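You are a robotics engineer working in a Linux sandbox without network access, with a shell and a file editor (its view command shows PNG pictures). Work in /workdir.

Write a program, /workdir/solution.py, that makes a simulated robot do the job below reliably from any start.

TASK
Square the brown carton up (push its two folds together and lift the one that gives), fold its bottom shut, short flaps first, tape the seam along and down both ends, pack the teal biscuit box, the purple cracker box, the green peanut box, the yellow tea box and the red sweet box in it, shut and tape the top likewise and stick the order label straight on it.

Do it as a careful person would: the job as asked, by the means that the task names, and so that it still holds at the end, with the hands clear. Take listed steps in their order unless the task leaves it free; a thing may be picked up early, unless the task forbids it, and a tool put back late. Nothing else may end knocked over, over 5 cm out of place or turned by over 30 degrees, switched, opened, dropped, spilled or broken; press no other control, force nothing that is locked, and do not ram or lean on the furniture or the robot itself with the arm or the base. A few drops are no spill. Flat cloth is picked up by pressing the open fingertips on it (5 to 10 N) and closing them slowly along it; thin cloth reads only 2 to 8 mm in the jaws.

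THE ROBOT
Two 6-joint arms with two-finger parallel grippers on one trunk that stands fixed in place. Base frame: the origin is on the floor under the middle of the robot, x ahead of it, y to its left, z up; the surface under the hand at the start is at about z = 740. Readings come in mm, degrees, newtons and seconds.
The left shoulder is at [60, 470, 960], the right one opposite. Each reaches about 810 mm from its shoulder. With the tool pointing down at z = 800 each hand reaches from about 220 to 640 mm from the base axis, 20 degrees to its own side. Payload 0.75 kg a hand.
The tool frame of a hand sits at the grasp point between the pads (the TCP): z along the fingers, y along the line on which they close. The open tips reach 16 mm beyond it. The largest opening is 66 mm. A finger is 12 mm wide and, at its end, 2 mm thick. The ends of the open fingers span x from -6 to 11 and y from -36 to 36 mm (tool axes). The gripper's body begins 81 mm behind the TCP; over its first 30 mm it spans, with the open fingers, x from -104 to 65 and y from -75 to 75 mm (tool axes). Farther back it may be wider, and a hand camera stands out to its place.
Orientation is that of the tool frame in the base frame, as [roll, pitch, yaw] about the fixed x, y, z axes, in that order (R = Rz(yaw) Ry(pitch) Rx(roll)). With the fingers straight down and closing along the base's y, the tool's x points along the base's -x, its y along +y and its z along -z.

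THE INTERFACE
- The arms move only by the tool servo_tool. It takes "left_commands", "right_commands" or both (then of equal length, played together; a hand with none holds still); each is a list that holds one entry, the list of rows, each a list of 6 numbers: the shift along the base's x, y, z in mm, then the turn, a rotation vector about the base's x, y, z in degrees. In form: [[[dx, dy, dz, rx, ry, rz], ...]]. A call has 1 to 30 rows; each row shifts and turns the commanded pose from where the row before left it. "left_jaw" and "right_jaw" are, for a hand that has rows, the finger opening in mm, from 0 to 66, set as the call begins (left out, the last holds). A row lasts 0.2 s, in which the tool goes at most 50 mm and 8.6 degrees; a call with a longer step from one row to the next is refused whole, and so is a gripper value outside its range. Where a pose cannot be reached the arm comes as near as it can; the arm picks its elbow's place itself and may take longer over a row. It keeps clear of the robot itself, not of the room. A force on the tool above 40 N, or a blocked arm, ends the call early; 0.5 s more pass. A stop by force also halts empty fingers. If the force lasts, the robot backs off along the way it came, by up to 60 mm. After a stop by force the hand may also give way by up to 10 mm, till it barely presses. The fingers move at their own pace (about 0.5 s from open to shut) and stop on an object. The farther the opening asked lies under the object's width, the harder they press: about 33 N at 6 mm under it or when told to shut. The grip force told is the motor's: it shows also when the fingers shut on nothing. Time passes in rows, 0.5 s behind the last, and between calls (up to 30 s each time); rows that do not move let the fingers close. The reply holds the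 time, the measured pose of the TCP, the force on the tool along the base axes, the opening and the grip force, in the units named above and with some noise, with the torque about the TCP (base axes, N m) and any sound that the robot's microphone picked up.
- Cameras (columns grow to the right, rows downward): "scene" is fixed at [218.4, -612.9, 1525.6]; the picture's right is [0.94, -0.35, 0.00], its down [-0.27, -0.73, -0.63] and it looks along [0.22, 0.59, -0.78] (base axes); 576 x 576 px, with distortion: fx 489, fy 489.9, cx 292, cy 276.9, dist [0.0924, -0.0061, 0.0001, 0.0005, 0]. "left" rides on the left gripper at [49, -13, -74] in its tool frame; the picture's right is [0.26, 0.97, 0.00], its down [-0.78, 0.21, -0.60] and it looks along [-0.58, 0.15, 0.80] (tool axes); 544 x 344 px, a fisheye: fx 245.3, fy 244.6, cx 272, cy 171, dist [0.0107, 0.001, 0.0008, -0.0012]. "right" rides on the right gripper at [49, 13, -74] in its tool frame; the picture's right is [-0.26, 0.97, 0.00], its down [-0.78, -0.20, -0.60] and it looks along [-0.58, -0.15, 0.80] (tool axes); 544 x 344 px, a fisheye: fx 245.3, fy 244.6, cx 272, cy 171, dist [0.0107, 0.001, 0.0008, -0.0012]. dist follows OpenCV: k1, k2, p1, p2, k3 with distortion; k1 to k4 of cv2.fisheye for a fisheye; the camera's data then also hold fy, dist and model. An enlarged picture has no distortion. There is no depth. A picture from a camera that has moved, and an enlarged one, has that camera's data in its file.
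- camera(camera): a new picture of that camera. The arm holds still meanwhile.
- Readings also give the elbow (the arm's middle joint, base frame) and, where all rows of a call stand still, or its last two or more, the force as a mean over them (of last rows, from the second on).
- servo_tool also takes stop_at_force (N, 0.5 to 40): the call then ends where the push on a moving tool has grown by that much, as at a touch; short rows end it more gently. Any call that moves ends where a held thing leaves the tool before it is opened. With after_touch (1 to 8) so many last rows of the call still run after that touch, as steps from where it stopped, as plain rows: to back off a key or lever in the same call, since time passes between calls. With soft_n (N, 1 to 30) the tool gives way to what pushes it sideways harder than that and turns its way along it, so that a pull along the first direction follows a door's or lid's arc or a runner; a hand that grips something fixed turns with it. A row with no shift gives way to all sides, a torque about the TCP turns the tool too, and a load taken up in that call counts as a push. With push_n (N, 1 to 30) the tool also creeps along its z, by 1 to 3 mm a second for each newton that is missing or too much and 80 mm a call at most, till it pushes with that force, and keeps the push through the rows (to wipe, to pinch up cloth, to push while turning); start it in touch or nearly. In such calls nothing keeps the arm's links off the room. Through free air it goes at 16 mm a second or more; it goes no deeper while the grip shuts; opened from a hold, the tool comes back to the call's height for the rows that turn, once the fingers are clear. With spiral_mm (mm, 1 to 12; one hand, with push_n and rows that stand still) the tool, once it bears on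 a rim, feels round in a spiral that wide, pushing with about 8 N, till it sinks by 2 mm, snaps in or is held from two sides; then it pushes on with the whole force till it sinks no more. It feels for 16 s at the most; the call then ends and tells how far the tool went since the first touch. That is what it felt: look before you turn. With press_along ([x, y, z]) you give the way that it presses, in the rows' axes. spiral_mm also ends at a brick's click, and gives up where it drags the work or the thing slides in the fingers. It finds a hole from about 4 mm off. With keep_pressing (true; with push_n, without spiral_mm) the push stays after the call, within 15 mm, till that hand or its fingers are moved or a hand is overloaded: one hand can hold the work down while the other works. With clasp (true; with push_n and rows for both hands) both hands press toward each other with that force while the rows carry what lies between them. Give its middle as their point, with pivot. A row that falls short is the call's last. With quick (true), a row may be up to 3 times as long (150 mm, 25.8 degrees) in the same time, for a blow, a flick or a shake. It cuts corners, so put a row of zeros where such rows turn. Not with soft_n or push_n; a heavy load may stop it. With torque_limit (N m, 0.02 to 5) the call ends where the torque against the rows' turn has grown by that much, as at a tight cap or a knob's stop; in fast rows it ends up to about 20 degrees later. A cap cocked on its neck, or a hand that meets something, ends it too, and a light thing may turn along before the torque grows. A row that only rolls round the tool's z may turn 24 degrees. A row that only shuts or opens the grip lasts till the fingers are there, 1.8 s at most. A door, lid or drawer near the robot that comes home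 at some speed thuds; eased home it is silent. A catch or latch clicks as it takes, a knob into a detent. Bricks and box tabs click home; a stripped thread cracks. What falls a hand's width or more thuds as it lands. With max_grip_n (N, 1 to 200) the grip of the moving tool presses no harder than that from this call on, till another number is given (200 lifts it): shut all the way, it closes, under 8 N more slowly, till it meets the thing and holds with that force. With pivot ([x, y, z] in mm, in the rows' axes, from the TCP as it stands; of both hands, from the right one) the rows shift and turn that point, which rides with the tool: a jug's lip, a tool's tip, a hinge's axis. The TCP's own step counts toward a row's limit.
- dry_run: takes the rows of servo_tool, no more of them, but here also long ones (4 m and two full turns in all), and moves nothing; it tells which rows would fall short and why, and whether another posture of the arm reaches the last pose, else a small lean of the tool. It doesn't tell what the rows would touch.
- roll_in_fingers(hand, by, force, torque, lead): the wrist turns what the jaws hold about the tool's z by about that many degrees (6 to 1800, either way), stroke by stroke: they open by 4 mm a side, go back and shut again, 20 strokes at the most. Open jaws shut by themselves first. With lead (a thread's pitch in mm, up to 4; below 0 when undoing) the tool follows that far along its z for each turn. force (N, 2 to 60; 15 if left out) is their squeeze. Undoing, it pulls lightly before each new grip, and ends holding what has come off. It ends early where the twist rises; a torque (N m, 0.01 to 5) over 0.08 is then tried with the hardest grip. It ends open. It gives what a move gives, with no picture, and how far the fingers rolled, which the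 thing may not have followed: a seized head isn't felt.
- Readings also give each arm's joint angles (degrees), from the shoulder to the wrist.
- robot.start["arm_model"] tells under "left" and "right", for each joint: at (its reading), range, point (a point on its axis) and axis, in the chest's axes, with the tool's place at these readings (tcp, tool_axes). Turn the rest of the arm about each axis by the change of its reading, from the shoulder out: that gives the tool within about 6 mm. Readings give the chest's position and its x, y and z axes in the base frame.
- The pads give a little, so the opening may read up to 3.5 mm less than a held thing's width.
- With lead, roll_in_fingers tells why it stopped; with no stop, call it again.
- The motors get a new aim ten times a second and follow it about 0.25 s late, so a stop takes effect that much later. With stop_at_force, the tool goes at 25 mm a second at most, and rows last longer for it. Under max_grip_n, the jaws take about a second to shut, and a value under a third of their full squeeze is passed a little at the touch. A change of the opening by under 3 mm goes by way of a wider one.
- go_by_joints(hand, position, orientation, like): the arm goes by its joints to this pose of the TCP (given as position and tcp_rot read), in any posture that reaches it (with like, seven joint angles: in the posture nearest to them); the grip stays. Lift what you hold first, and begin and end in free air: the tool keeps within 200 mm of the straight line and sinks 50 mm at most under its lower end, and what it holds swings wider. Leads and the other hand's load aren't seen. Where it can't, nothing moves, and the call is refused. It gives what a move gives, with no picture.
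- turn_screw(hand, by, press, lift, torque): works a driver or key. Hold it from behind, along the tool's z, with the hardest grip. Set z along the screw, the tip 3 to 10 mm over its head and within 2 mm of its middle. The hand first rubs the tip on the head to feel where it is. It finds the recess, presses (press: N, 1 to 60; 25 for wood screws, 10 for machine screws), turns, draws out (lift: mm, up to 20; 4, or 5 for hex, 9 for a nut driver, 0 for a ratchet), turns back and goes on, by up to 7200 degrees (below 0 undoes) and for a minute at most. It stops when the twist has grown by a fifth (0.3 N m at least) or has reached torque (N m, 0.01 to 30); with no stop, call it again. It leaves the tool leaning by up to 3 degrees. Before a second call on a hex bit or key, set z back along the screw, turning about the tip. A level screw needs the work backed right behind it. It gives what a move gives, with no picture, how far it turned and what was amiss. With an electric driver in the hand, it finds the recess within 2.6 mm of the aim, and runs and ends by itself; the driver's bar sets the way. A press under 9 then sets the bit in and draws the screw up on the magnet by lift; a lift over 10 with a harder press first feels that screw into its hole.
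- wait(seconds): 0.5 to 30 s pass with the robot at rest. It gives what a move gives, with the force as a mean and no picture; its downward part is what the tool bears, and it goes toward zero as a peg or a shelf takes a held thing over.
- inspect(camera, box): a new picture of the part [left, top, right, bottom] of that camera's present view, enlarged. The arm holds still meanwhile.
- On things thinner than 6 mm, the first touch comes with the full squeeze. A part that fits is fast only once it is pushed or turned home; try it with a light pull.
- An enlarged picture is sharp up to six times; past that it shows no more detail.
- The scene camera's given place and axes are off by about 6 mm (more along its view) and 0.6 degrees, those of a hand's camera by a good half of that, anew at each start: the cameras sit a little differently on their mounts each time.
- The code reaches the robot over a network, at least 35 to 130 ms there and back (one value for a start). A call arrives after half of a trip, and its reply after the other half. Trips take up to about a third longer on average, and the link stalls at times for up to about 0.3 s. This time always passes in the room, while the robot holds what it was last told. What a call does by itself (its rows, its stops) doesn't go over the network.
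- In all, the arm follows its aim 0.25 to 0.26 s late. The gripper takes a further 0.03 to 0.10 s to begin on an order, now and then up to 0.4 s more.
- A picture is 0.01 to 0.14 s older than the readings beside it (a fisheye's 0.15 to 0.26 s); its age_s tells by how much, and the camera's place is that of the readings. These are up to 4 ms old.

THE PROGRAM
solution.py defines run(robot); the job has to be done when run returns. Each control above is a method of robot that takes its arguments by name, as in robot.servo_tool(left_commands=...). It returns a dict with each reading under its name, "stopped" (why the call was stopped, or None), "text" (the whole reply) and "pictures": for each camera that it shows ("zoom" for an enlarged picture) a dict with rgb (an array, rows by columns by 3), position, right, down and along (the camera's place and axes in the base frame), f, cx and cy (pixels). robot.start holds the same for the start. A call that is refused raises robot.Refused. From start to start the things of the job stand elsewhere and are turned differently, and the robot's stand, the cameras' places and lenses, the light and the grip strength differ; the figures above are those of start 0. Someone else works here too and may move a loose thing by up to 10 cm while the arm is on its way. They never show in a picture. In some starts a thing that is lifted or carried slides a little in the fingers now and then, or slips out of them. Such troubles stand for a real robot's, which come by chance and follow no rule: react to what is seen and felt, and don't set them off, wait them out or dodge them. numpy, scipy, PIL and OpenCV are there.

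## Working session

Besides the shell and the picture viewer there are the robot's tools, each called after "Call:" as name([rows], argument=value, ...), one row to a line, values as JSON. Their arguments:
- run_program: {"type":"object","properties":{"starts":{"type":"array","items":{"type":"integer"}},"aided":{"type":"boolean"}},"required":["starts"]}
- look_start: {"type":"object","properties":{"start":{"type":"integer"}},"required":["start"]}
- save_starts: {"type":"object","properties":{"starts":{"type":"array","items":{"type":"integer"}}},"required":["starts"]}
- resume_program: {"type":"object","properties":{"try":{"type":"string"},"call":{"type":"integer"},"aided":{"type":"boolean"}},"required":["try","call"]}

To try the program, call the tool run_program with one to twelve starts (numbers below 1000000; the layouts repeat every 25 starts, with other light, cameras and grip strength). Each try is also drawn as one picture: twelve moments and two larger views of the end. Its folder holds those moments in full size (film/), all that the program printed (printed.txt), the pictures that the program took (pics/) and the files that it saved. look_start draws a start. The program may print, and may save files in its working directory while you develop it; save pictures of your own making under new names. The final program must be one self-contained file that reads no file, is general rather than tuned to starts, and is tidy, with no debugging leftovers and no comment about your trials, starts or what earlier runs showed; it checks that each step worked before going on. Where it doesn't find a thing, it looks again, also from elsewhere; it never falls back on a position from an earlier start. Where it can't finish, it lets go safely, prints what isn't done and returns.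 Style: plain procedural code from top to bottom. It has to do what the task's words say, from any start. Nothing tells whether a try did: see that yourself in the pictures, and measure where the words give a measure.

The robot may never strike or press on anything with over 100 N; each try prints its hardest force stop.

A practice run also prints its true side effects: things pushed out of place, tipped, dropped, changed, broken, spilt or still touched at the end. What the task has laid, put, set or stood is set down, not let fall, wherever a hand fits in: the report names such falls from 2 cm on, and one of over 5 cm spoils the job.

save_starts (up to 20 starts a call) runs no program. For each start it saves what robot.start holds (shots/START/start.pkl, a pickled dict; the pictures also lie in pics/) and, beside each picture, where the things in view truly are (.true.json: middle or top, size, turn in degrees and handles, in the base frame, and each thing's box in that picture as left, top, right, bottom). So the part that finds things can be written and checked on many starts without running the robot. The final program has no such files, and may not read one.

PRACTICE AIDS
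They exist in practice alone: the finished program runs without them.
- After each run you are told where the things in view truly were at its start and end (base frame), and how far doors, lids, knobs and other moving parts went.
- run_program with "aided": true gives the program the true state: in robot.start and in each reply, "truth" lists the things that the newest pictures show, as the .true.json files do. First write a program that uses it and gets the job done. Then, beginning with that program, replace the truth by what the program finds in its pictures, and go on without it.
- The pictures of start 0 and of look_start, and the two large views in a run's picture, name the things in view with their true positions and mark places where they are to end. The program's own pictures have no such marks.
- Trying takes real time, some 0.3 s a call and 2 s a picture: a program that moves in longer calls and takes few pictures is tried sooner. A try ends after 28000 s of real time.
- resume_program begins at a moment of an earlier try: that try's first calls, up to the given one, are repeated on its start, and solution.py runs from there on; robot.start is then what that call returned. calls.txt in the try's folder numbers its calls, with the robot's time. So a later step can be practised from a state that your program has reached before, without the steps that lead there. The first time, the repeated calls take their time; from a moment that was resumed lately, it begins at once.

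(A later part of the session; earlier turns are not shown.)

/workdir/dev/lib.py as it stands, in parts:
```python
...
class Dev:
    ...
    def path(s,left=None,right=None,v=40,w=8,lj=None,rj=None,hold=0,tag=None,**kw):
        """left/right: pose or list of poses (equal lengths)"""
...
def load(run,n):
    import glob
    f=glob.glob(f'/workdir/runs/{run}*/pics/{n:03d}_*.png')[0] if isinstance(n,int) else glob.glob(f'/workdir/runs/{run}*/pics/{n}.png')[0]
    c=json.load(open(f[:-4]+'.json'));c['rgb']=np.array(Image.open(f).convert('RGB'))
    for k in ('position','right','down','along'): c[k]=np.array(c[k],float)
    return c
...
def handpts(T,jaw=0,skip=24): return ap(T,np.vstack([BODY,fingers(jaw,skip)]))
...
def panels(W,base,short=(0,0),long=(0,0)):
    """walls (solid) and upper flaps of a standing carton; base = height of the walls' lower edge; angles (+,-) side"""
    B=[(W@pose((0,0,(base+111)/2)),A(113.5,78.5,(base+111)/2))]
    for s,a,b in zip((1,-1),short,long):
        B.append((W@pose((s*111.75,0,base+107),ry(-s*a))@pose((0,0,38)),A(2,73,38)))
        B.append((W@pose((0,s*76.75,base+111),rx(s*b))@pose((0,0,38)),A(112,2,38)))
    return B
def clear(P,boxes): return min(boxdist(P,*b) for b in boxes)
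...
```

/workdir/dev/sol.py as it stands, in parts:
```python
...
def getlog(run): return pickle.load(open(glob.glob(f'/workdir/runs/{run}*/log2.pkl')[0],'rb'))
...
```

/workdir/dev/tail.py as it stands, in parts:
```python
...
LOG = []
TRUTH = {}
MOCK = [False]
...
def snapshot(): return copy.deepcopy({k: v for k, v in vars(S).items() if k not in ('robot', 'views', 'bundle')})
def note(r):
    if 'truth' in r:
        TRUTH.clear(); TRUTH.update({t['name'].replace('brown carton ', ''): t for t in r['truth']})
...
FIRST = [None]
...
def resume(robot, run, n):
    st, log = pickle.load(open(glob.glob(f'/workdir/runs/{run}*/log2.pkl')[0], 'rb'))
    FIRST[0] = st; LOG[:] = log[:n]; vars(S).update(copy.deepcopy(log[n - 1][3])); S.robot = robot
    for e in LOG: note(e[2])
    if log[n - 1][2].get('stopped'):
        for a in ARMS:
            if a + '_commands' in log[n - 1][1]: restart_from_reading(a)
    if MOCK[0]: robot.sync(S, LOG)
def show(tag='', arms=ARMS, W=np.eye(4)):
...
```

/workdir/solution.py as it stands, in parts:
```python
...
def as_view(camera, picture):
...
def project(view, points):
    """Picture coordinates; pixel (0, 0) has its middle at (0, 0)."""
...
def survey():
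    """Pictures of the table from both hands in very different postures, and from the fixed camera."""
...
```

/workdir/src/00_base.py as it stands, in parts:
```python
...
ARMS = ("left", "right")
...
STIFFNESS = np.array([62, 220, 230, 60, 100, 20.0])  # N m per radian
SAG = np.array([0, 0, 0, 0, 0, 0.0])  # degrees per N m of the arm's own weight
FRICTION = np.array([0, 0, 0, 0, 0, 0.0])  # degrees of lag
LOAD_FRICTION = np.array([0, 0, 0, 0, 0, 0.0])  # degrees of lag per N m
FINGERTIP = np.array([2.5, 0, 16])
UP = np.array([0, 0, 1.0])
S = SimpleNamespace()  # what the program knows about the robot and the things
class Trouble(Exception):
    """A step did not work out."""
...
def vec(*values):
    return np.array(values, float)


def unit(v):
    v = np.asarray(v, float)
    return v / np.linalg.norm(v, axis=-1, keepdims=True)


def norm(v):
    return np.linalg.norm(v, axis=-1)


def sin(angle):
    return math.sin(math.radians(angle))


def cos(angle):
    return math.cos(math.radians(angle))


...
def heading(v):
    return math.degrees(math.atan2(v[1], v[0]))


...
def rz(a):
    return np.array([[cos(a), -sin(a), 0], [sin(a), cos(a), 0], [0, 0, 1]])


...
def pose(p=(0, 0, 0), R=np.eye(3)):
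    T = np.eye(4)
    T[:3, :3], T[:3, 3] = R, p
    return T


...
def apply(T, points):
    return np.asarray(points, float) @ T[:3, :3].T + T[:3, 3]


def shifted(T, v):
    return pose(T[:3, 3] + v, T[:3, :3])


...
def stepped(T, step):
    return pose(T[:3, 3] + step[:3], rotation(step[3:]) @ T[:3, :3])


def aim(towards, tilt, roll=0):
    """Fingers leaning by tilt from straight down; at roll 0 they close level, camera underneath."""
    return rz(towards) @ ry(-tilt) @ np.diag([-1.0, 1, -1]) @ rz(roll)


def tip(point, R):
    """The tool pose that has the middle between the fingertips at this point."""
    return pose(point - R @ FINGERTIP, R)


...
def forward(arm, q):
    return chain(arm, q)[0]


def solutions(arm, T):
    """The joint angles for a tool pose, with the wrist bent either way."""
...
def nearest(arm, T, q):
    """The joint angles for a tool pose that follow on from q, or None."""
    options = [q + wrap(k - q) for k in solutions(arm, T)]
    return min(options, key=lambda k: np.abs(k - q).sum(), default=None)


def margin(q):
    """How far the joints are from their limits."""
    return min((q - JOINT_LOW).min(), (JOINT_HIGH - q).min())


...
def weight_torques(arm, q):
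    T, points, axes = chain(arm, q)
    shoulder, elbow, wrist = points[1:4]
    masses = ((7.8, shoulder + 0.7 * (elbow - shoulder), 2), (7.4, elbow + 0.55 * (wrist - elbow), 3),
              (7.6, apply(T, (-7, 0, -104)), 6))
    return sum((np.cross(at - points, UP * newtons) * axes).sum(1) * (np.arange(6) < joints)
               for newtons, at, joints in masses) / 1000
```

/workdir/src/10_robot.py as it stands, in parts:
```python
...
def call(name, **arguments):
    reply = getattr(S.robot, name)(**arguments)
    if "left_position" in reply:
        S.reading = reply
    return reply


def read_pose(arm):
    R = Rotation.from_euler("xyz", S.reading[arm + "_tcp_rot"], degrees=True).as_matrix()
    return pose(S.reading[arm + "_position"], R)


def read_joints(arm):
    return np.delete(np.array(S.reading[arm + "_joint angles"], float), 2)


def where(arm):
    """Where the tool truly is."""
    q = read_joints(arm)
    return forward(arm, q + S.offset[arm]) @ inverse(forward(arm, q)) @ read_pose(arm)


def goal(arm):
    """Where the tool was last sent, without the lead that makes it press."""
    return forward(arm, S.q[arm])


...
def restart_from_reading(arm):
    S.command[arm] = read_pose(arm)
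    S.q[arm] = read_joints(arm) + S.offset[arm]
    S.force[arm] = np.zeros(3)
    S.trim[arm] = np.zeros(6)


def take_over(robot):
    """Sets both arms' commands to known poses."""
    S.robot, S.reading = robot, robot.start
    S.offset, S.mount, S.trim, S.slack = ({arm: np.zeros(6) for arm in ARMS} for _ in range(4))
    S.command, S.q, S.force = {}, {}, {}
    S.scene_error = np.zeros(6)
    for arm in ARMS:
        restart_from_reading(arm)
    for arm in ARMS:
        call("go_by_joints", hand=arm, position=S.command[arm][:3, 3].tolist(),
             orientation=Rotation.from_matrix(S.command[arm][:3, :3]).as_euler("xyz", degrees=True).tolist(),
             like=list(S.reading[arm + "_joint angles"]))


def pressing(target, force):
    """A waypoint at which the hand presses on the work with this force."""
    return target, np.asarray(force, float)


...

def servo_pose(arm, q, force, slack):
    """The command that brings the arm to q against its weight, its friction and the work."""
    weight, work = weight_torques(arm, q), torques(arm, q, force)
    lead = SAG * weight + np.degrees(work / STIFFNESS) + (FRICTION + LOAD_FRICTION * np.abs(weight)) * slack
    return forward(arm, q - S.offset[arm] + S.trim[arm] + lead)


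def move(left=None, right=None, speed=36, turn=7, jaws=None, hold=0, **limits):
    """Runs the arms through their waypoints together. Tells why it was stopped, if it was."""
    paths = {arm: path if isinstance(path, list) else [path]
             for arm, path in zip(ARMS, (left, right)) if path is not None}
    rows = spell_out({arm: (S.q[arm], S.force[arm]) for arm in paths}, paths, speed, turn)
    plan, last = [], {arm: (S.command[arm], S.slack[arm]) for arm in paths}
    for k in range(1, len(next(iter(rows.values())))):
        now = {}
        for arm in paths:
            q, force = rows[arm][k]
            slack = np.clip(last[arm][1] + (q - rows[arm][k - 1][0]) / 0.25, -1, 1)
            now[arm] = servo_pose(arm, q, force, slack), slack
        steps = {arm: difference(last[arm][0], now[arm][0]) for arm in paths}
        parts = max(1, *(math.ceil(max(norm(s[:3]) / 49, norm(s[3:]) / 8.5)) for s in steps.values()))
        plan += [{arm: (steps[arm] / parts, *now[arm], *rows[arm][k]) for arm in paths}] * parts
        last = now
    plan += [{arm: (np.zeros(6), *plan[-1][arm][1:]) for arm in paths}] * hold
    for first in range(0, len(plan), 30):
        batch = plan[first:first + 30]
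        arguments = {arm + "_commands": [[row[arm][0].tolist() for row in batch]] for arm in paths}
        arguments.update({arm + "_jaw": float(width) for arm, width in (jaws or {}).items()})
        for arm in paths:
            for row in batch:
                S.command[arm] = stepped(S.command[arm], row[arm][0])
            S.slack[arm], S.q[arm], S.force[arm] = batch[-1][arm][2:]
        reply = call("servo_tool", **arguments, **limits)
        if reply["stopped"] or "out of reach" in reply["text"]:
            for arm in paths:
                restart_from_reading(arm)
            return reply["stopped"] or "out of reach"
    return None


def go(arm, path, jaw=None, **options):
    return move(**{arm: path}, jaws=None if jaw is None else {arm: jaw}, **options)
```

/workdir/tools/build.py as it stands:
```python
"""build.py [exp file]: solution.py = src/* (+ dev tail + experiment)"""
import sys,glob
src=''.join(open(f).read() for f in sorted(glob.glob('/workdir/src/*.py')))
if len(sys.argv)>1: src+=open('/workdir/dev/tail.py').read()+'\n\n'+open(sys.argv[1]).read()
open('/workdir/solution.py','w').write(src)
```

Call:
run_program(starts=[2,3,11,20], aided=true)

```text
start 2: the program ran to its end; ended at 40 s after 26 calls; force stops 0; side effects: none; picture: runs/044_start2/film.png
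truly, at the start (base frame, mm): brown carton middle [434.0, 50.0, 742.0], turned -90.0 degrees; teal biscuit box middle [359.0, 225.0, 758.0], turned 2.0 degrees; brown carton inside top [384.0, 50.0, 818.0], turned -90.0 degrees; purple cracker box middle [319.0, 326.0, 760.0], turned 175.0 degrees; green peanut box middle [509.0, 253.0, 757.0], turned -135.0 degrees; yellow tea box middle [667.0, 123.0, 761.0], turned 96.0 degrees; red sweet box middle [606.0, 313.0, 753.0], turned -93.0 degrees; order label middle [649.0, -145.0, 815.0], turned -90.0 degrees; brown carton back bottom flap middle [340.0, -100.0, 751.0], turned to 0.0 degrees (shut 90.0, open 0.0); brown carton front bottom flap middle [340.0, 50.0, 742.0], turned to 0.0 degrees (shut 90.0, open 0.0); brown carton back wall middle [434.0, -100.0, 751.0], turned to 178.0 degrees (shut 90.0, open 0.0); brown carton left bottom flap middle [344.0, 85.0, 748.0], turned to 0.0 degrees (shut 90.0, open 0.0); brown carton left wall middle [434.0, 85.0, 748.0], turned to 2.0 degrees (shut 90.0, open 0.0); brown carton back top flap middle [528.0, -100.0, 751.0], turned to 0.0 degrees (shut 90.0, open 0.0); brown carton front top flap middle [528.0, 50.0, 742.0], turned to 0.0 degrees (shut 90.0, open 0.0); brown carton left top flap middle [524.0, 85.0, 748.0], turned to 0.0 degrees (shut 90.0, open 0.0)
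truly, at the end (base frame, mm): brown carton middle [434.0, 50.0, 742.0], turned -90.0 degrees; teal biscuit box middle [359.0, 225.0, 758.0], turned 2.0 degrees; brown carton inside top [384.0, 50.0, 818.0], turned -90.0 degrees; purple cracker box middle [319.0, 326.0, 760.0], turned 175.0 degrees; green peanut box middle [509.0, 253.0, 757.0], turned -135.0 degrees; yellow tea box middle [667.0, 123.0, 761.0], turned 96.0 degrees; red sweet box middle [606.0, 313.0, 753.0], turned -93.0 degrees; order label middle [649.0, -145.0, 815.0], turned -90.0 degrees; blue towel middle [385.0, -545.0, 767.0], its own corners [[467.0, -512.0, 768.0], [392.0, -566.0, 752.0], [437.0, -632.0, 756.0], [357.0, -468.0, 748.0]], 21% lying open; white tray middle [389.0, -540.0, 754.0], turned -90.0 degrees; red tape gun middle [473.0, -316.0, 769.0], turned 2.0 degrees; yellow collar middle [547.0, -463.0, 762.0], turned 90.0 degrees; red ticket holder middle [572.0, -518.0, 766.0], turned 180.0 degrees; silver stem middle [600.0, -462.0, 796.0], turned 90.0 degrees; brown carton right bottom flap middle [344.0, -135.0, 744.0], turned to -0.0 degrees (shut 90.0, open 0.0); black parts block middle [594.0, -490.0, 752.0], turned -90.0 degrees
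truly, parts that move: brown carton back bottom flap turns from 90 (shut) to 0 (open) degrees: 0 at the start, 0 to 0 on the way, 0 at the end; brown carton front bottom flap turns from 90 (shut) to 0 (open) degrees: 0 at the start, 0 to 0 on the way, 0 at the end; brown carton back wall turns from 90 (shut) to 0 (open) degrees: 178 at the start, 178 to 178 on the way, 178 at the end; brown carton left bottom flap turns from 90 (shut) to 0 (open) degrees: 0 at the start, 0 to 0 on the way, 0 at the end; brown carton left wall turns from 90 (shut) to 0 (open) degrees: 2 at the start, 2 to 2 on the way, 2 at the end; brown carton back top flap turns from 90 (shut) to 0 (open) degrees: 0 at the start, 0 to 0 on the way, 0 at the end; brown carton front top flap turns from 90 (shut) to 0 (open) degrees: 0 at the start, 0 to 0 on the way, 0 at the end; brown carton left top flap turns from 90 (shut) to 0 (open) degrees: 0 at the start, 0 to 0 on the way, 0 at the end
cpu 9 inliers [ 66 101 106 170 137 180 231 154 206 151  48  29 167 236 335] 0.23
[-1.1 -0.1 -0.5  4.3 -1.3 -1.3] [ 0.3 -0.2 -0.2 -2.1  0.3 -1.5] [ 0.3  1.1 -0.9 -0.4  0.1  0. ] [ 1.   0.5 -3.5 -0.   0.3 -0. ] [ 5.5  1.8  5.2  0.3 -0.5  0.3]

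start 3: the program ran to its end; ended at 39 s after 26 calls; force stops 0; side effects: none; picture: runs/044_start3/film.png
truly, at the start (base frame, mm): teal biscuit box middle [356.0, -28.0, 758.0], turned 18.0 degrees; brown carton inside top [405.0, -222.0, 818.0], turned -113.0 degrees; purple cracker box middle [362.0, 61.0, 760.0], turned -8.0 degrees; green peanut box middle [672.0, -112.0, 757.0], turned -117.0 degrees; yellow tea box middle [564.0, -43.0, 761.0], turned -19.0 degrees; red sweet box middle [552.0, 37.0, 753.0], turned 2.0 degrees; order label middle [630.0, -308.0, 815.0], turned -77.0 degrees; brown carton back wall middle [392.0, -379.0, 751.0], turned to 178.0 degrees (shut 90.0, open 0.0); brown carton back top flap middle [478.0, -416.0, 751.0], turned to 0.0 degrees (shut 90.0, open 0.0); brown carton right wall middle [378.0, -412.0, 744.0], turned to 2.0 degrees (shut 90.0, open 0.0); brown carton right top flap middle [461.0, -447.0, 744.0], turned to -0.0 degrees (shut 90.0, open 0.0); brown carton back bottom flap middle [305.0, -342.0, 751.0], turned to 0.0 degrees (shut 90.0, open 0.0); brown carton right bottom flap middle [295.0, -376.0, 744.0], turned to -0.0 degrees (shut 90.0, open 0.0); brown carton front top flap middle [537.0, -278.0, 742.0], turned to 0.0 degrees (shut 90.0, open 0.0); red tape gun middle [551.0, -589.0, 769.0], turned -5.0 degrees; brown carton left bottom flap middle [381.0, -174.0, 748.0], turned to 0.0 degrees (shut 90.0, open 0.0)
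truly, at the end (base frame, mm): brown carton middle [450.0, -241.0, 742.0], turned -113.0 degrees; teal biscuit box middle [356.0, -28.0, 758.0], turned 18.0 degrees; brown carton inside top [405.0, -222.0, 818.0], turned -113.0 degrees; purple cracker box middle [362.0, 61.0, 760.0], turned -8.0 degrees; green peanut box middle [672.0, -112.0, 757.0], turned -117.0 degrees; yellow tea box middle [564.0, -43.0, 761.0], turned -19.0 degrees; red sweet box middle [552.0, 37.0, 753.0], turned 2.0 degrees; order label middle [630.0, -308.0, 815.0], turned -77.0 degrees; brown carton right bottom flap middle [295.0, -376.0, 744.0], turned to -0.0 degrees (shut 90.0, open 0.0); brown carton back bottom flap middle [305.0, -342.0, 751.0], turned to 0.0 degrees (shut 90.0, open 0.0); brown carton right wall middle [378.0, -412.0, 744.0], turned to 2.0 degrees (shut 90.0, open 0.0); brown carton back wall middle [392.0, -379.0, 751.0], turned to 178.0 degrees (shut 90.0, open 0.0); brown carton right top flap middle [461.0, -447.0, 744.0], turned to -0.0 degrees (shut 90.0, open 0.0); brown carton back top flap middle [478.0, -416.0, 751.0], turned to 0.0 degrees (shut 90.0, open 0.0); brown carton front bottom flap middle [364.0, -204.0, 742.0], turned to 0.0 degrees (shut 90.0, open 0.0); brown carton left bottom flap middle [381.0, -174.0, 748.0], turned to 0.0 degrees (shut 90.0, open 0.0)
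truly, parts that move: brown carton back wall turns from 90 (shut) to 0 (open) degrees: 178 at the start, 178 to 178 on the way, 178 at the end; brown carton back top flap turns from 90 (shut) to 0 (open) degrees: 0 at the start, 0 to 0 on the way, 0 at the end; brown carton right wall turns from 90 (shut) to 0 (open) degrees: 2 at the start, 2 to 2 on the way, 2 at the end; brown carton right top flap turns from 90 (shut) to 0 (open) degrees: -0 at the start, -0 to -0 on the way, -0 at the end; brown carton back bottom flap turns from 90 (shut) to 0 (open) degrees: 0 at the start, 0 to 0 on the way, 0 at the end; brown carton right bottom flap turns from 90 (shut) to 0 (open) degrees: -0 at the start, -0 to -0 on the way, -0 at the end; brown carton front top flap turns from 90 (shut) to 0 (open) degrees: 0 at the start, 0 to 0 on the way, 0 at the end; brown carton left bottom flap turns from 90 (shut) to 0 (open) degrees: 0 at the start, 0 to 0 on the way, 0 at the end
cpu 7 inliers [  0  82  36 246   1 245 207 403 278 187 143  37 118 179 287] 0.19
[-0.3 -0.4  0.4  0.7 -0.6  1.8] [ 0.4 -0.1 -0.1 -1.4  0.2 -0.8] [ 5.4  2.3 -5.5  0.1 -0.1 -0.1] [ 2.7  1.3  1.8 -0.1 -0.1 -0. ] [-0.3 -1.9  4.4  0.3 -0.4 -0. ]

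start 11: the program ran to its end; ended at 40 s after 26 calls; force stops 0; side effects: none; picture: runs/044_start11/film.png
truly, at the start (base frame, mm): brown carton middle [348.0, -157.0, 742.0], turned -73.0 degrees; teal biscuit box middle [579.0, 72.0, 758.0], turned 140.0 degrees; brown carton inside top [301.0, -171.0, 818.0], turned -73.0 degrees; purple cracker box middle [319.0, 36.0, 760.0], turned 12.0 degrees; green peanut box middle [425.0, 104.0, 757.0], turned 97.0 degrees; yellow tea box middle [612.0, -44.0, 761.0], turned -84.0 degrees; red sweet box middle [576.0, -176.0, 753.0], turned -95.0 degrees; order label middle [585.0, -325.0, 815.0], turned -91.0 degrees; brown carton back top flap middle [481.0, -273.0, 751.0], turned to 0.0 degrees (shut 90.0, open 0.0); brown carton back wall middle [391.0, -301.0, 751.0], turned to 178.0 degrees (shut 90.0, open 0.0); label feeder middle [611.0, -325.0, 777.0], turned -91.0 degrees; brown carton left top flap middle [424.0, -97.0, 748.0], turned to 0.0 degrees (shut 90.0, open 0.0); red tape gun middle [424.0, -522.0, 769.0], turned 14.0 degrees; brown carton left wall middle [338.0, -123.0, 748.0], turned to 2.0 degrees (shut 90.0, open 0.0); brown carton back bottom flap middle [302.0, -328.0, 751.0], turned to 0.0 degrees (shut 90.0, open 0.0); brown carton front top flap middle [438.0, -130.0, 742.0], turned to 0.0 degrees (shut 90.0, open 0.0)
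truly, at the end (base frame, mm): brown carton middle [348.0, -157.0, 742.0], turned -73.0 degrees; teal biscuit box middle [579.0, 72.0, 758.0], turned 140.0 degrees; brown carton inside top [301.0, -171.0, 818.0], turned -73.0 degrees; purple cracker box middle [319.0, 36.0, 760.0], turned 12.0 degrees; green peanut box middle [425.0, 104.0, 757.0], turned 97.0 degrees; yellow tea box middle [612.0, -44.0, 761.0], turned -84.0 degrees; red sweet box middle [576.0, -176.0, 753.0], turned -95.0 degrees; order label middle [585.0, -325.0, 815.0], turned -91.0 degrees; brown carton back bottom flap middle [302.0, -328.0, 751.0], turned to 0.0 degrees (shut 90.0, open 0.0); red tape gun middle [424.0, -522.0, 769.0], turned 14.0 degrees; brown carton back wall middle [391.0, -301.0, 751.0], turned to 178.0 degrees (shut 90.0, open 0.0); brown carton front bottom flap middle [258.0, -184.0, 742.0], turned to 0.0 degrees (shut 90.0, open 0.0); blue towel middle [335.0, -745.0, 767.0], its own corners [[417.0, -712.0, 768.0], [342.0, -766.0, 752.0], [387.0, -832.0, 756.0], [307.0, -668.0, 748.0]], 21% lying open; brown carton back top flap middle [481.0, -273.0, 751.0], turned to 0.0 degrees (shut 90.0, open 0.0); brown carton left bottom flap middle [252.0, -149.0, 748.0], turned to 0.0 degrees (shut 90.0, open 0.0); white tray middle [339.0, -740.0, 754.0], turned -90.0 degrees
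truly, parts that move: brown carton back top flap turns from 90 (shut) to 0 (open) degrees: 0 at the start, 0 to 0 on the way, 0 at the end; brown carton back wall turns from 90 (shut) to 0 (open) degrees: 178 at the start, 178 to 178 on the way, 178 at the end; brown carton left top flap turns from 90 (shut) to 0 (open) degrees: 0 at the start, 0 to 0 on the way, 0 at the end; brown carton left wall turns from 90 (shut) to 0 (open) degrees: 2 at the start, 2 to 2 on the way, 2 at the end; brown carton back bottom flap turns from 90 (shut) to 0 (open) degrees: 0 at the start, 0 to 0 on the way, 0 at the end; brown carton front top flap turns from 90 (shut) to 0 (open) degrees: 0 at the start, 0 to 0 on the way, 0 at the end; brown carton left bottom flap turns from 90 (shut) to 0 (open) degrees: 0 at the start, 0 to 0 on the way, 0 at the end; brown carton front bottom flap turns from 90 (shut) to 0 (open) degrees: 0 at the start, 0 to 0 on the way, 0 at the end
cpu 7 inliers [  3  66   0 128   1 134  62 194  93 114  26  17   3 169 149] 0.16
[-2.  -0.1  0.1  5.6 -1.3 -1.2] [-1.1 -0.  -0.3  2.6 -0.3  0.8] [ 3.6  3.2  1.3 -0.3  0.3 -0. ] [ 1.9  1.9 -1.8  0.   0.1 -0. ] [ 1.1 -2.   0.5 -0.3 -0.   0.3]

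start 20: the program ran to its end; ended at 40 s after 26 calls; force stops 0; side effects: none; picture: runs/044_start20/film.png
truly, at the start (base frame, mm): brown carton middle [407.0, 4.0, 742.0], turned -73.0 degrees; teal biscuit box middle [365.0, 171.0, 758.0], turned 0.0 degrees; brown carton inside top [360.0, -11.0, 818.0], turned -73.0 degrees; purple cracker box middle [330.0, 254.0, 760.0], turned 16.0 degrees; green peanut box middle [532.0, 234.0, 757.0], turned 44.0 degrees; yellow tea box middle [677.0, 227.0, 761.0], turned 30.0 degrees; red sweet box middle [600.0, 54.0, 753.0], turned -101.0 degrees; order label middle [633.0, -195.0, 815.0], turned -83.0 degrees; brown carton left top flap middle [483.0, 64.0, 748.0], turned to 0.0 degrees (shut 90.0, open 0.0); brown carton back bottom flap middle [361.0, -167.0, 751.0], turned to 0.0 degrees (shut 90.0, open 0.0); brown carton left wall middle [397.0, 38.0, 748.0], turned to 2.0 degrees (shut 90.0, open 0.0); brown carton back wall middle [451.0, -139.0, 751.0], turned to 178.0 degrees (shut 90.0, open 0.0); brown carton front bottom flap middle [317.0, -24.0, 742.0], turned to 0.0 degrees (shut 90.0, open 0.0); brown carton front top flap middle [497.0, 31.0, 742.0], turned to 0.0 degrees (shut 90.0, open 0.0); brown carton left bottom flap middle [311.0, 11.0, 748.0], turned to 0.0 degrees (shut 90.0, open 0.0); brown carton back top flap middle [541.0, -112.0, 751.0], turned to 0.0 degrees (shut 90.0, open 0.0)
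truly, at the end (base frame, mm): brown carton middle [407.0, 4.0, 742.0], turned -73.0 degrees; teal biscuit box middle [365.0, 171.0, 758.0], turned 0.0 degrees; brown carton inside top [360.0, -11.0, 818.0], turned -73.0 degrees; purple cracker box middle [330.0, 254.0, 760.0], turned 16.0 degrees; green peanut box middle [532.0, 234.0, 757.0], turned 44.0 degrees; yellow tea box middle [677.0, 227.0, 761.0], turned 30.0 degrees; red sweet box middle [600.0, 54.0, 753.0], turned -101.0 degrees; order label middle [633.0, -195.0, 815.0], turned -83.0 degrees; blue towel middle [386.0, -595.0, 767.0], its own corners [[467.0, -562.0, 768.0], [392.0, -616.0, 752.0], [437.0, -682.0, 756.0], [357.0, -518.0, 748.0]], 21% lying open; white tray middle [389.0, -590.0, 754.0], turned -90.0 degrees; red tape gun middle [440.0, -345.0, 769.0], turned 2.0 degrees; brown carton right bottom flap middle [375.0, -199.0, 744.0], turned to -0.0 degrees (shut 90.0, open 0.0); yellow collar middle [547.0, -513.0, 762.0], turned 90.0 degrees; brown carton back bottom flap middle [361.0, -167.0, 751.0], turned to 0.0 degrees (shut 90.0, open 0.0); silver stem middle [600.0, -512.0, 796.0], turned 90.0 degrees; red ticket holder middle [572.0, -568.0, 766.0], turned -180.0 degrees
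truly, parts that move: brown carton left top flap turns from 90 (shut) to 0 (open) degrees: 0 at the start, 0 to 0 on the way, 0 at the end; brown carton back bottom flap turns from 90 (shut) to 0 (open) degrees: 0 at the start, 0 to 0 on the way, 0 at the end; brown carton left wall turns from 90 (shut) to 0 (open) degrees: 2 at the start, 2 to 2 on the way, 2 at the end; brown carton back wall turns from 90 (shut) to 0 (open) degrees: 178 at the start, 178 to 178 on the way, 178 at the end; brown carton front bottom flap turns from 90 (shut) to 0 (open) degrees: 0 at the start, 0 to 0 on the way, 0 at the end; brown carton front top flap turns from 90 (shut) to 0 (open) degrees: 0 at the start, 0 to 0 on the way, 0 at the end; brown carton left bottom flap turns from 90 (shut) to 0 (open) degrees: 0 at the start, 0 to 0 on the way, 0 at the end; brown carton back top flap turns from 90 (shut) to 0 (open) degrees: 0 at the start, 0 to 0 on the way, 0 at the end
cpu 6 inliers [ 38  79 126 150  91 142 191 135  86 111   6  24  89 270 280] 0.22
[ 0.2  0.2  0.3 -1.6  0.9  2.1] [-0.4  0.4 -0.1  1.6  0.4  0.5] [ 0.1 -0.9 -2.1  0.1  0.  -0. ] [ 0.  -2.3 -0.4  0.1 -0.   0. ] [-3.2  6.5 -0.  -0.4 -0.1  0. ]
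```

```bash
cd /workdir; for d in runs/044*; do stat -c '%y %n' $d/printed.txt $d/pics/000_scene.png; done
```

```text
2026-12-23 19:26:50.760550514 +0000 runs/044_start11/printed.txt
1970-01-01 00:00:00.000000000 +0000 runs/044_start11/pics/000_scene.png
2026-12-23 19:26:51.916550557 +0000 runs/044_start2/printed.txt
1970-01-01 00:00:00.000000000 +0000 runs/044_start2/pics/000_scene.png
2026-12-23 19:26:50.960550522 +0000 runs/044_start20/printed.txt
1970-01-01 00:00:00.000000000 +0000 runs/044_start20/pics/000_scene.png
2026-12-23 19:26:51.280550533 +0000 runs/044_start3/printed.txt
1970-01-01 00:00:00.000000000 +0000 runs/044_start3/pics/000_scene.png
```

```bash
cd /workdir; cat > cal/lag2.py <<'EOF'
import sys;sys.path.insert(0,'/workdir/dev')
from sol import *
np.set_printoptions(precision=2)
D=[]
for run in ('044_start2','044_start3','044_start11','044_start20'):
    st,log=getlog(run)
    for k,(name,kw,r,s) in enumerate(log):
        if name=='go_by_joints' and run.endswith('2'): print(r['text'][:330]);print(s['command'][kw['hand']][:3,3])
        if name=='servo_tool':
            vars(S).update(s)
            for a in ARMS:
                qc=nearest(a,s['command'][a],s['q'][a]);q=nearest(a,read_pose(a),qc);D.append((run,a,q-qc,weight_torques(a,qc),s['slack'][a]))
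for j in range(6):
    for sel in [None]+sorted({d[:2] for d in D}):
        E=[d for d in D if sel is None or d[:2]==sel];e=np.array([d[2][j] for d in E]);t=np.array([d[3][j] for d in E]);s=np.array([d[4][j] for d in E])
        X=np.column_stack([t,s,s*np.abs(t)]);
        if sel is None:
            x=np.linalg.lstsq(X,-e,rcond=1e-4)[0];print(j,x,'rms',e.std().round(2),(X@x+e).std().round(2),'|',end=' ')
        else: print((-(e+t*x[0])*s).mean().round(2),(X@x+e).mean().round(2),end='; ')
    print()
for d in D[:16]: print(d[1][0],d[2],d[3],d[4].round())
EOF
timeout 100 python3 cal/lag2.py
```

```text
time_s: 0.8
left_position: [411.6, 237.4, 967.9]
left_tcp_rot: [179.3, -0.9, 179.9]
left_contact_force: [0.8, -0.1, 3.0]
left_moment: [0.0, -0.03, -0.01]
left_gripper_width: 66.0
left_grasp_force: 0.0
left_joint angles: [33.5, 14.6, 0.0, 88.5, -0.1, 78.0, 33.4]
left_elbow: [170.9, 396.0, 1234.7]
right_position: [331.9, -120.0, 1
[411.8 237.3 969.9]
time_s: 1.7
left_position: [410.9, 237.6, 966.8]
left_tcp_rot: [179.3, -1.0, 179.9]
left_contact_force: [0.3, -0.2, 3.4]
left_moment: [0.06, 0.11, 0.02]
left_gripper_width: 66.0
left_grasp_force: 0.0
left_joint angles: [33.5, 14.6, 0.0, 88.6, -0.1, 78.0, 33.4]
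left_elbow: [170.9, 396.0, 1234.7]
right_position: [332.1, -119.6, 10
[ 331.7 -119.7 1041.6]
0 [0.   0.06 0.  ] rms 0.28 0.27 | 0.11 -0.14; 0.15 0.07; 0.18 -0.07; -0.08 0.05; 0.18 -0.07; -0.08 0.05; 0.1 -0.12; -0.1 0.12; 
1 [0.15 0.49 0.04] rms 0.5 0.26 | 0.48 -0.02; 0.63 -0.2; 0.63 0.08; 0.77 0.17; 0.63 0.08; 0.77 0.17; 0.73 0.1; 0.63 -0.12; 
2 [ 0.15  0.86 -0.15] rms 0.53 0.29 | 0.06 0.01; 0.55 0.15; 0.35 -0.15; 0.43 0.05; 0.35 -0.15; 0.43 0.05; 0.5 0.01; 0.37 0.03; 
3 [ 0.68  0.28 -0.17] rms 0.48 0.19 | 0.19 0.02; 0.19 0.03; 0.17 0.07; 0.22 -0.06; 0.17 0.07; 0.22 -0.06; 0.14 -0.09; 0.19 -0.04; 
4 [0.43 0.07 0.37] rms 0.29 0.26 | 0.03 -0.05; 0.14 -0.08; 0.08 0.09; 0.26 -0.13; 0.08 0.09; 0.26 -0.13; 0.19 -0.1; 0.21 0.06; 
5 [-1.35  0.06  1.35] rms 0.36 0.34 | 0.05 -0.19; -0.0 0.04; 0.27 -0.17; 0.06 0.12; 0.27 -0.17; 0.06 0.12; 0.06 0.03; -0.02 0.04; 
l [ 0.12  0.52  0.3  -0.01  0.28 -0.38] [ 0.   -7.82 -3.52 -0.05 -0.02 -0.  ] [-1.  1. -1.  0.  1.  1.]
r [-0.14  0.71  0.59 -0.11 -0.09 -0.33] [ 0.   -7.82 -3.52 -0.05 -0.02 -0.  ] [-1.  1. -1.  0. -1.  1.]
l [-0.38  1.65 -0.66  0.81 -0.21 -0.68] [ 0.   -4.76 -2.58 -0.51  0.46 -0.03] [ 1. -1.  1. -1. -1.  1.]
r [-0.1   1.37  0.03  0.52 -0.35 -0.08] [ 0.   -4.76 -2.58 -0.51  0.46 -0.03] [ 1. -1.  1. -1. -1.  1.]
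l [ 0.25  0.91 -0.09  0.32 -0.19  0.17] [ 0.   -2.72 -2.47 -0.43  0.39  0.04] [-1. -1.  1.  1.  1. -1.]
r [ 0.36  1.47 -0.04 -0.11 -0.47  0.77] [ 0.   -2.72 -2.47 -0.43  0.39  0.04] [-1. -1.  1.  1.  1. -1.]
l [-0.38  0.47  0.57  0.35 -0.02  0.19] [ 0.   -3.99 -3.2  -0.54  0.29  0.04] [ 1.  1. -1. -1. -1. -1.]
r [-0.21  0.15  0.92  0.74  0.18  0.13] [ 0.   -3.99 -3.2  -0.54  0.29  0.04] [ 1.  1. -1. -1. -1. -1.]
l [-0.08  0.26  0.94 -0.65 -0.11 -0.27] [ 0.   -7.52 -3.47  0.38  0.01 -0.03] [-1.  1. -1.  1.  1.  1.]
r [-0.13  0.08  1.42 -0.44 -0.19 -0.31] [ 0.   -7.52 -3.47  0.38  0.01 -0.03] [-1.  1. -1.  1.  1.  1.]
l [ 0.16  0.2   1.02 -0.69 -0.37  0.15] [ 0.   -7.99 -3.32  0.63  0.17  0.03] [-1.  1. -1.  1.  1. -1.]
r [-0.01  0.3   0.85 -0.54 -0.26 -0.1 ] [ 0.   -7.99 -3.32  0.63  0.17  0.03] [-1.  1. -1.  1.  1. -1.]
l [ 0.04  0.96  0.12 -0.16  0.46 -0.61] [ 0.   -2.04 -3.1   0.44  0.24 -0.04] [-1. -1.  1.  1. -1.  1.]
r [-0.15  0.89 -0.17 -0.7   0.39 -0.14] [ 0.   -2.04 -3.1   0.44  0.24 -0.04] [-1. -1.  1.  1. -1.  1.]
l [-0.19  0.36  0.65  0.38  0.29 -0.01] [ 0.   -0.06 -3.8  -0.   -0.3   0.  ] [ 1. -1. -1. -1.  1.  1.]
r [ 0.89  1.1   0.85  0.09 -0.76  0.91] [ 0.   -0.06 -3.8  -0.   -0.3  -0.  ] [ 1. -1. -1. -1.  1.  1.]
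```

```bash
cd /workdir
python3 - <<'EOF'
p='/workdir/src/00_base.py';s=open(p).read()
s=s.replace("SAG = np.array([0, 0, 0, 0, 0, 0.0])","SAG = np.array([0, 0.15, 0.15, 0.68, 0.43, 0])")
s=s.replace("FRICTION = np.array([0, 0, 0, 0, 0, 0.0])  # degrees of lag\n","FRICTION = np.array([0.18, 0.5, 0.42, 0.25, 0.2, 0.25])  # degrees of lag\n")
s=s.replace("LOAD_FRICTION = np.array([0, 0, 0, 0, 0, 0.0])","LOAD_FRICTION = np.array([0, 0.04, 0, 0, 0, 0])")
s=s.replace('''def tip(point, R):
    """The tool pose that has the middle between the fingertips at this point."""
    return pose(point - R @ FINGERTIP, R)''','''def tip(point, R, local=FINGERTIP):
    """The tool pose that has the middle between the fingertips, or another point of the hand, at this point."""
    return pose(point - R @ local, R)''')
open(p,'w').write(s)
p='/workdir/src/10_robot.py';s=open(p).read()
s=s.replace('''def servo_pose(arm, q, force, slack):''','''def servo_pose(arm, q, force, slack, trim):''').replace("S.offset[arm] + S.trim[arm] + lead","S.offset[arm] + trim + lead")
s=s.replace('''{arm: (S.command[arm], S.slack[arm]) for arm in paths}''','''{arm: (S.command[arm], S.slack[arm], S.trim[arm]) for arm in paths}''')
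s=s.replace('''            slack = np.clip(last[arm][1] + (q - rows[arm][k - 1][0]) / 0.25, -1, 1)
            now[arm] = servo_pose(arm, q, force, slack), slack
''','''            change = q - rows[arm][k - 1][0]
            slack = np.clip(last[arm][1] + change / 0.25, -1, 1)
            trim = last[arm][2] * np.exp(-np.abs(change) / 15)
            now[arm] = servo_pose(arm, q, force, slack, trim), slack, trim
''')
s=s.replace("S.slack[arm], S.q[arm], S.force[arm] = batch","S.slack[arm], S.trim[arm], S.q[arm], S.force[arm] = batch")
s=s.replace('''    for arm in ARMS:
        call("go_by_joints", hand=arm, position=S.command[arm][:3, 3].tolist(),
             orientation=Rotation.from_matrix(S.command[arm][:3, :3]).as_euler("xyz", degrees=True).tolist(),
             like=list(S.reading[arm + "_joint angles"]))
''','''    for arm in ARMS:
        fix_command(arm)
''')
s=s.replace('''def take_over(robot):''','''def fix_command(arm):
    """Makes the robot's command equal to the one that is kept here. Only in free air."""
    T = S.command[arm]
    call("go_by_joints", hand=arm, position=T[:3, 3].tolist(), like=list(S.reading[arm + "_joint angles"]),
         orientation=Rotation.from_matrix(T[:3, :3]).as_euler("xyz", degrees=True).tolist())


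def take_over(robot):''')
s+='''

def settle(*arms, within=2.0):
    """Trims the commands till the hands, in free air, truly are where they were sent."""
    for _ in range(3):
        off = [arm for arm in arms if norm(where(arm)[:3, 3] - goal(arm)[:3, 3]) > within]
        if not off:
            return
        for arm in off:
            reached = nearest(arm, where(arm), S.q[arm])
            error = S.q[arm] - (read_joints(arm) + S.offset[arm] if reached is None or abs(reached[4]) < 15 else reached)
            error[np.abs(error) < (0.08, 0.08, 0.1, 0.25, 0.25, 0.4)] = 0
            reverses = error * S.slack[arm] < 0
            S.trim[arm] = S.trim[arm] + error * np.where(reverses, 0.5, 1)
            S.slack[arm] = np.where(error == 0, S.slack[arm], np.sign(error))
        move(**{arm: pressing(S.q[arm], S.force[arm]) for arm in off})


def posture(arm, T):
    """The joint angles for a tool pose that keep farthest from the limits."""
    options = sorted(solutions(arm, T), key=lambda q: abs(q[3]) + 0.5 * abs(q[5]) + 1000 * (margin(q) < 2))
    if not options or margin(options[0]) < 2:
        raise Trouble(f"the {arm} arm does not reach")
    return options[0]
'''
open(p,'w').write(s)
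p='/workdir/dev/tail.py';s=open(p).read()
s=s.replace("glob.glob(f'/workdir/runs/{run}*/log2.pkl')[0]","logfile(run)")
s+='''
def logfile(run, name='log2.pkl'): return (glob.glob(f'/workdir/runs/{run}/{name}') or sorted(glob.glob(f'/workdir/runs/{run}*/{name}')))[0]
def resume_old(robot, run, n):
    st, log = pickle.load(open(logfile(run, 'log.pkl'), 'rb'))
    vars(S).update(pickle.load(open(logfile('044_start2'), 'rb'))[1][-1][3]); S.robot = robot; FIRST[0] = st
    for name, kw, r, cmd in log[:n]:
        note(r)
        if 'left_position' in r: S.reading = r
    for a in ARMS: restart_from_reading(a)
    S.command = {a: log[n - 1][3][a].copy() for a in ARMS}
    LOG[:] = [(name, kw, r, snapshot()) for name, kw, r, cmd in log[:n]]
    if MOCK[0]: robot.sync(S, LOG)
KP = {'brown carton': (0, 0, -76.75), 'back wall': (0, 0, 76.75), 'left wall': (0, 111.75, 0), 'right wall': (0, -111.75, 0)}
for _e, _s in (('bottom', -1), ('top', 1)):
    KP.update({f'front {_e} flap': (_s * 55.5, 0, -76.75), f'back {_e} flap': (_s * 55.5, 0, 76.75), f'left {_e} flap': (_s * 51.5, 111.75, 0), f'right {_e} flap': (_s * 51.5, -111.75, 0)})
def carton_truth():
    """x: towards the top end, y: towards the left wall, z: towards the back wall"""
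    a = np.array([KP[k] for k in TRUTH if k in KP], float); b = np.array([v['pivot'] if 'flap' in k else v['centre'] for k, v in TRUTH.items() if k in KP], float)
    R = Rotation.align_vectors(b - b.mean(0), a - a.mean(0))[0].as_matrix()
    return pose(b.mean(0) - R @ a.mean(0), R)
def work(K):
    u = K[:3, 1] * vec(1, 1, 0); u = unit(u if u[1] > 0 else -u)
    return pose(vec(K[0, 3], K[1, 3], 740), rz(heading(u)))
def kshow():
    K = carton_truth()
    if not MOCK[0]:
        print(f'  K{len(LOG)}', K[:3, 3].round(), 'up', round(-K[2, 0], 2), 'h', round(heading(K[:3, 1])), ' '.join(f"{''.join(w[0] for w in k.split()) if 'wall' in k else k.split()[0][:2]+k.split()[1][0].upper()}={v['now']:.0f}" for k, v in sorted(TRUTH.items()) if 'now' in v and ('wall' in k and k[0] == 'b' or 'flap' in k and abs(v['now']) > 2.5)))
    return K
SCENE = []
def zoom(p, size=400):
    if not SCENE:
        st = FIRST[0] or S.robot.start; SCENE.append(as_view('scene', st['pictures']['scene']))
    v = SCENE[0]; v.pose = stepped(v.given, S.scene_error)
    uv = project(v, p); h = min(size / 2 * v.focal[0] / norm(np.asarray(p) - v.pose[:3, 3]), 287)
    u, w = np.clip(uv, h, 576 - h)
    return as_view('scene', call('inspect', camera='scene', box=[int(u - h), int(w - h), int(u + h), int(w + h)])['pictures']['zoom'])
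WORLD = []
def check_rows(n, seq, jaw):
    sys.path.insert(0, '/workdir/dev'); import lib
    T = {a: [forward(a, q + S.offset[a]) for q in seq[a]] for a in ARMS}
    for a in ARMS:
        if WORLD and len(T[a]) > 1:
            c = [lib.clear(lib.handpts(U, jaw[a], 40), WORLD) for U in T[a]]
            if min(c) < 8: print(f'   call {n} {a} clearance {min(c):.0f} at row {np.argmin(c)}/{len(c) - 1}')
    g = min(lib.gap(*[lib.handpts(T[a][min(i, len(T[a]) - 1)], jaw[a], 0) for a in ARMS]) for i in range(max(map(len, T.values()))))
    if g < 20: print(f'   call {n} hands gap {g:.0f}')
def world(W, base, short=(0, 0), long=(0, 0)):
    sys.path.insert(0, '/workdir/dev'); import lib
    WORLD[:] = lib.panels(W, base, short, long)
'''
open(p,'w').write(s)
p='/workdir/dev/sol.py';s=open(p).read()
s=s.replace("glob.glob(f'/workdir/runs/{run}*/log2.pkl')[0]","logfile(run)")
open(p,'w').write(s)
EOF
cat > /tmp/t.py <<'EOF'
import sys;sys.path.insert(0,'/workdir/dev')
from sol import *
class R: 
    def sync(s,*a): pass
resume_old(R(),'040',85);MOCK[0]=False;K=kshow();W=work(K);show('',W=W)
for a in ARMS: print(S.q[a],where(a)[:3,:3].round(2).tolist())
print(K.round(2)); print([e[0] for e in LOG[-5:]])
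EOF
python3 /tmp/t.py; cat tools/last.py
```

```text
  K85 [ 399. -119.  871.] up 1.0 h 124 bw=91 leB=80 riB=96
[85]  |L [212  20 303] e[0 0 0] r0 F[-6  1  0] w0 |R [ 76 -26 280] e[0 1 0] r0 F[-1  4 -5] w66
[ 66.8  -6.6 110.4 -11.5  30.3  18.8] [[-0.41, 0.83, 0.38], [0.56, 0.55, -0.62], [-0.73, -0.04, -0.69]]
[56.8 27.  57.6 -8.8 82.7 22.4] [[-0.79, -0.56, 0.25], [-0.55, 0.83, 0.1], [-0.26, -0.06, -0.96]]
[[  -0.    -0.6    0.8  398.7]
 [   0.     0.8    0.6 -119. ]
 [  -1.     0.    -0.   871.3]
 [   0.     0.     0.     1. ]]
['servo_tool', 'servo_tool', 'servo_tool', 'servo_tool', 'servo_tool']
import sys,glob,subprocess
# montage of the last n pictures of the newest (or named) run
n=int(sys.argv[1]);cols=sys.argv[2];sc=sys.argv[3];run=sys.argv[4] if len(sys.argv)>4 else sorted(glob.glob('/workdir/runs/*'))[-1].split('/')[-1]
f=sorted(glob.glob(f'/workdir/runs/{run}*/pics/*.png'))[-n:]
subprocess.run(['python','/workdir/tools/montage.py','/workdir/view/m.png',cols,sc]+f)
```

```bash
cd /workdir; cat > exp/long1.py <<'EOF'
def edge(W, side, u, a, drop=0):
    return apply(W, (u, side * (76.75 - 76 * sin(a)), 187 + 76 * cos(a) - drop))
def under(d): return vec(8 + 0.27 * d, 0, 16 - d)
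def run(robot):
    resume_old(robot, '040', 85)
    W = work(kshow()); h = heading(W[:3, 0]); world(W, 76, (80, 90))
    go('right', shifted(goal('right'), UP * 30))
    for a in ARMS: fix_command(a)
    def near(a, drop): return tip(edge(W, 1, -10, a, drop), aim(h - 90, min(84, 134 - a)), under(20))
    go('right', [shifted(goal('right'), UP * 30), posture('right', near(0, -60)), near(0, -10)], jaw=36); show('above', W=W)
    settle('right'); show('settled', W=W); zoom(edge(W, 1, 0, 0), 420)
    WORLD[:] = []
    for angles in ((0, 5, 10, 20), (30, 40), (50, 60), (70, 80, 86)):
        if go('right', [pressing(near(a, 0), -UP * (8 if a else 3)) for a in angles], speed=8, turn=4): return
        show(angles[-1], ['right'], W); kshow()
    zoom(edge(W, 1, 0, 0), 420); call('wait', seconds=2)
    W = work(kshow()); h = heading(W[:3, 0])
    def far(a, drop): return tip(edge(W, -1, -10, a, drop), aim(h - 90, 60), under(20))
    go('right', [shifted(near(80, 0), UP * 110 + 20 * W[:3, 1]), far(0, -35), far(0, -10)]); settle('right'); show('above', ['right'], W); kshow()
    for angles in ((0, 5, 10, 20), (30, 40), (50, 60), (70, 76)):
        if go('right', [pressing(far(a, 0), -UP * (9 if a else 3)) for a in angles], speed=8, turn=4): return
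        show(angles[-1], ['right'], W); kshow()
    zoom(edge(W, 1, 0, 0), 420)
EOF
python3 tools/build.py exp/long1.py; timeout 200 python3 tools/mock2.py 2>&1 | tail
```

```text
mock ok, time 22 calls 102
```

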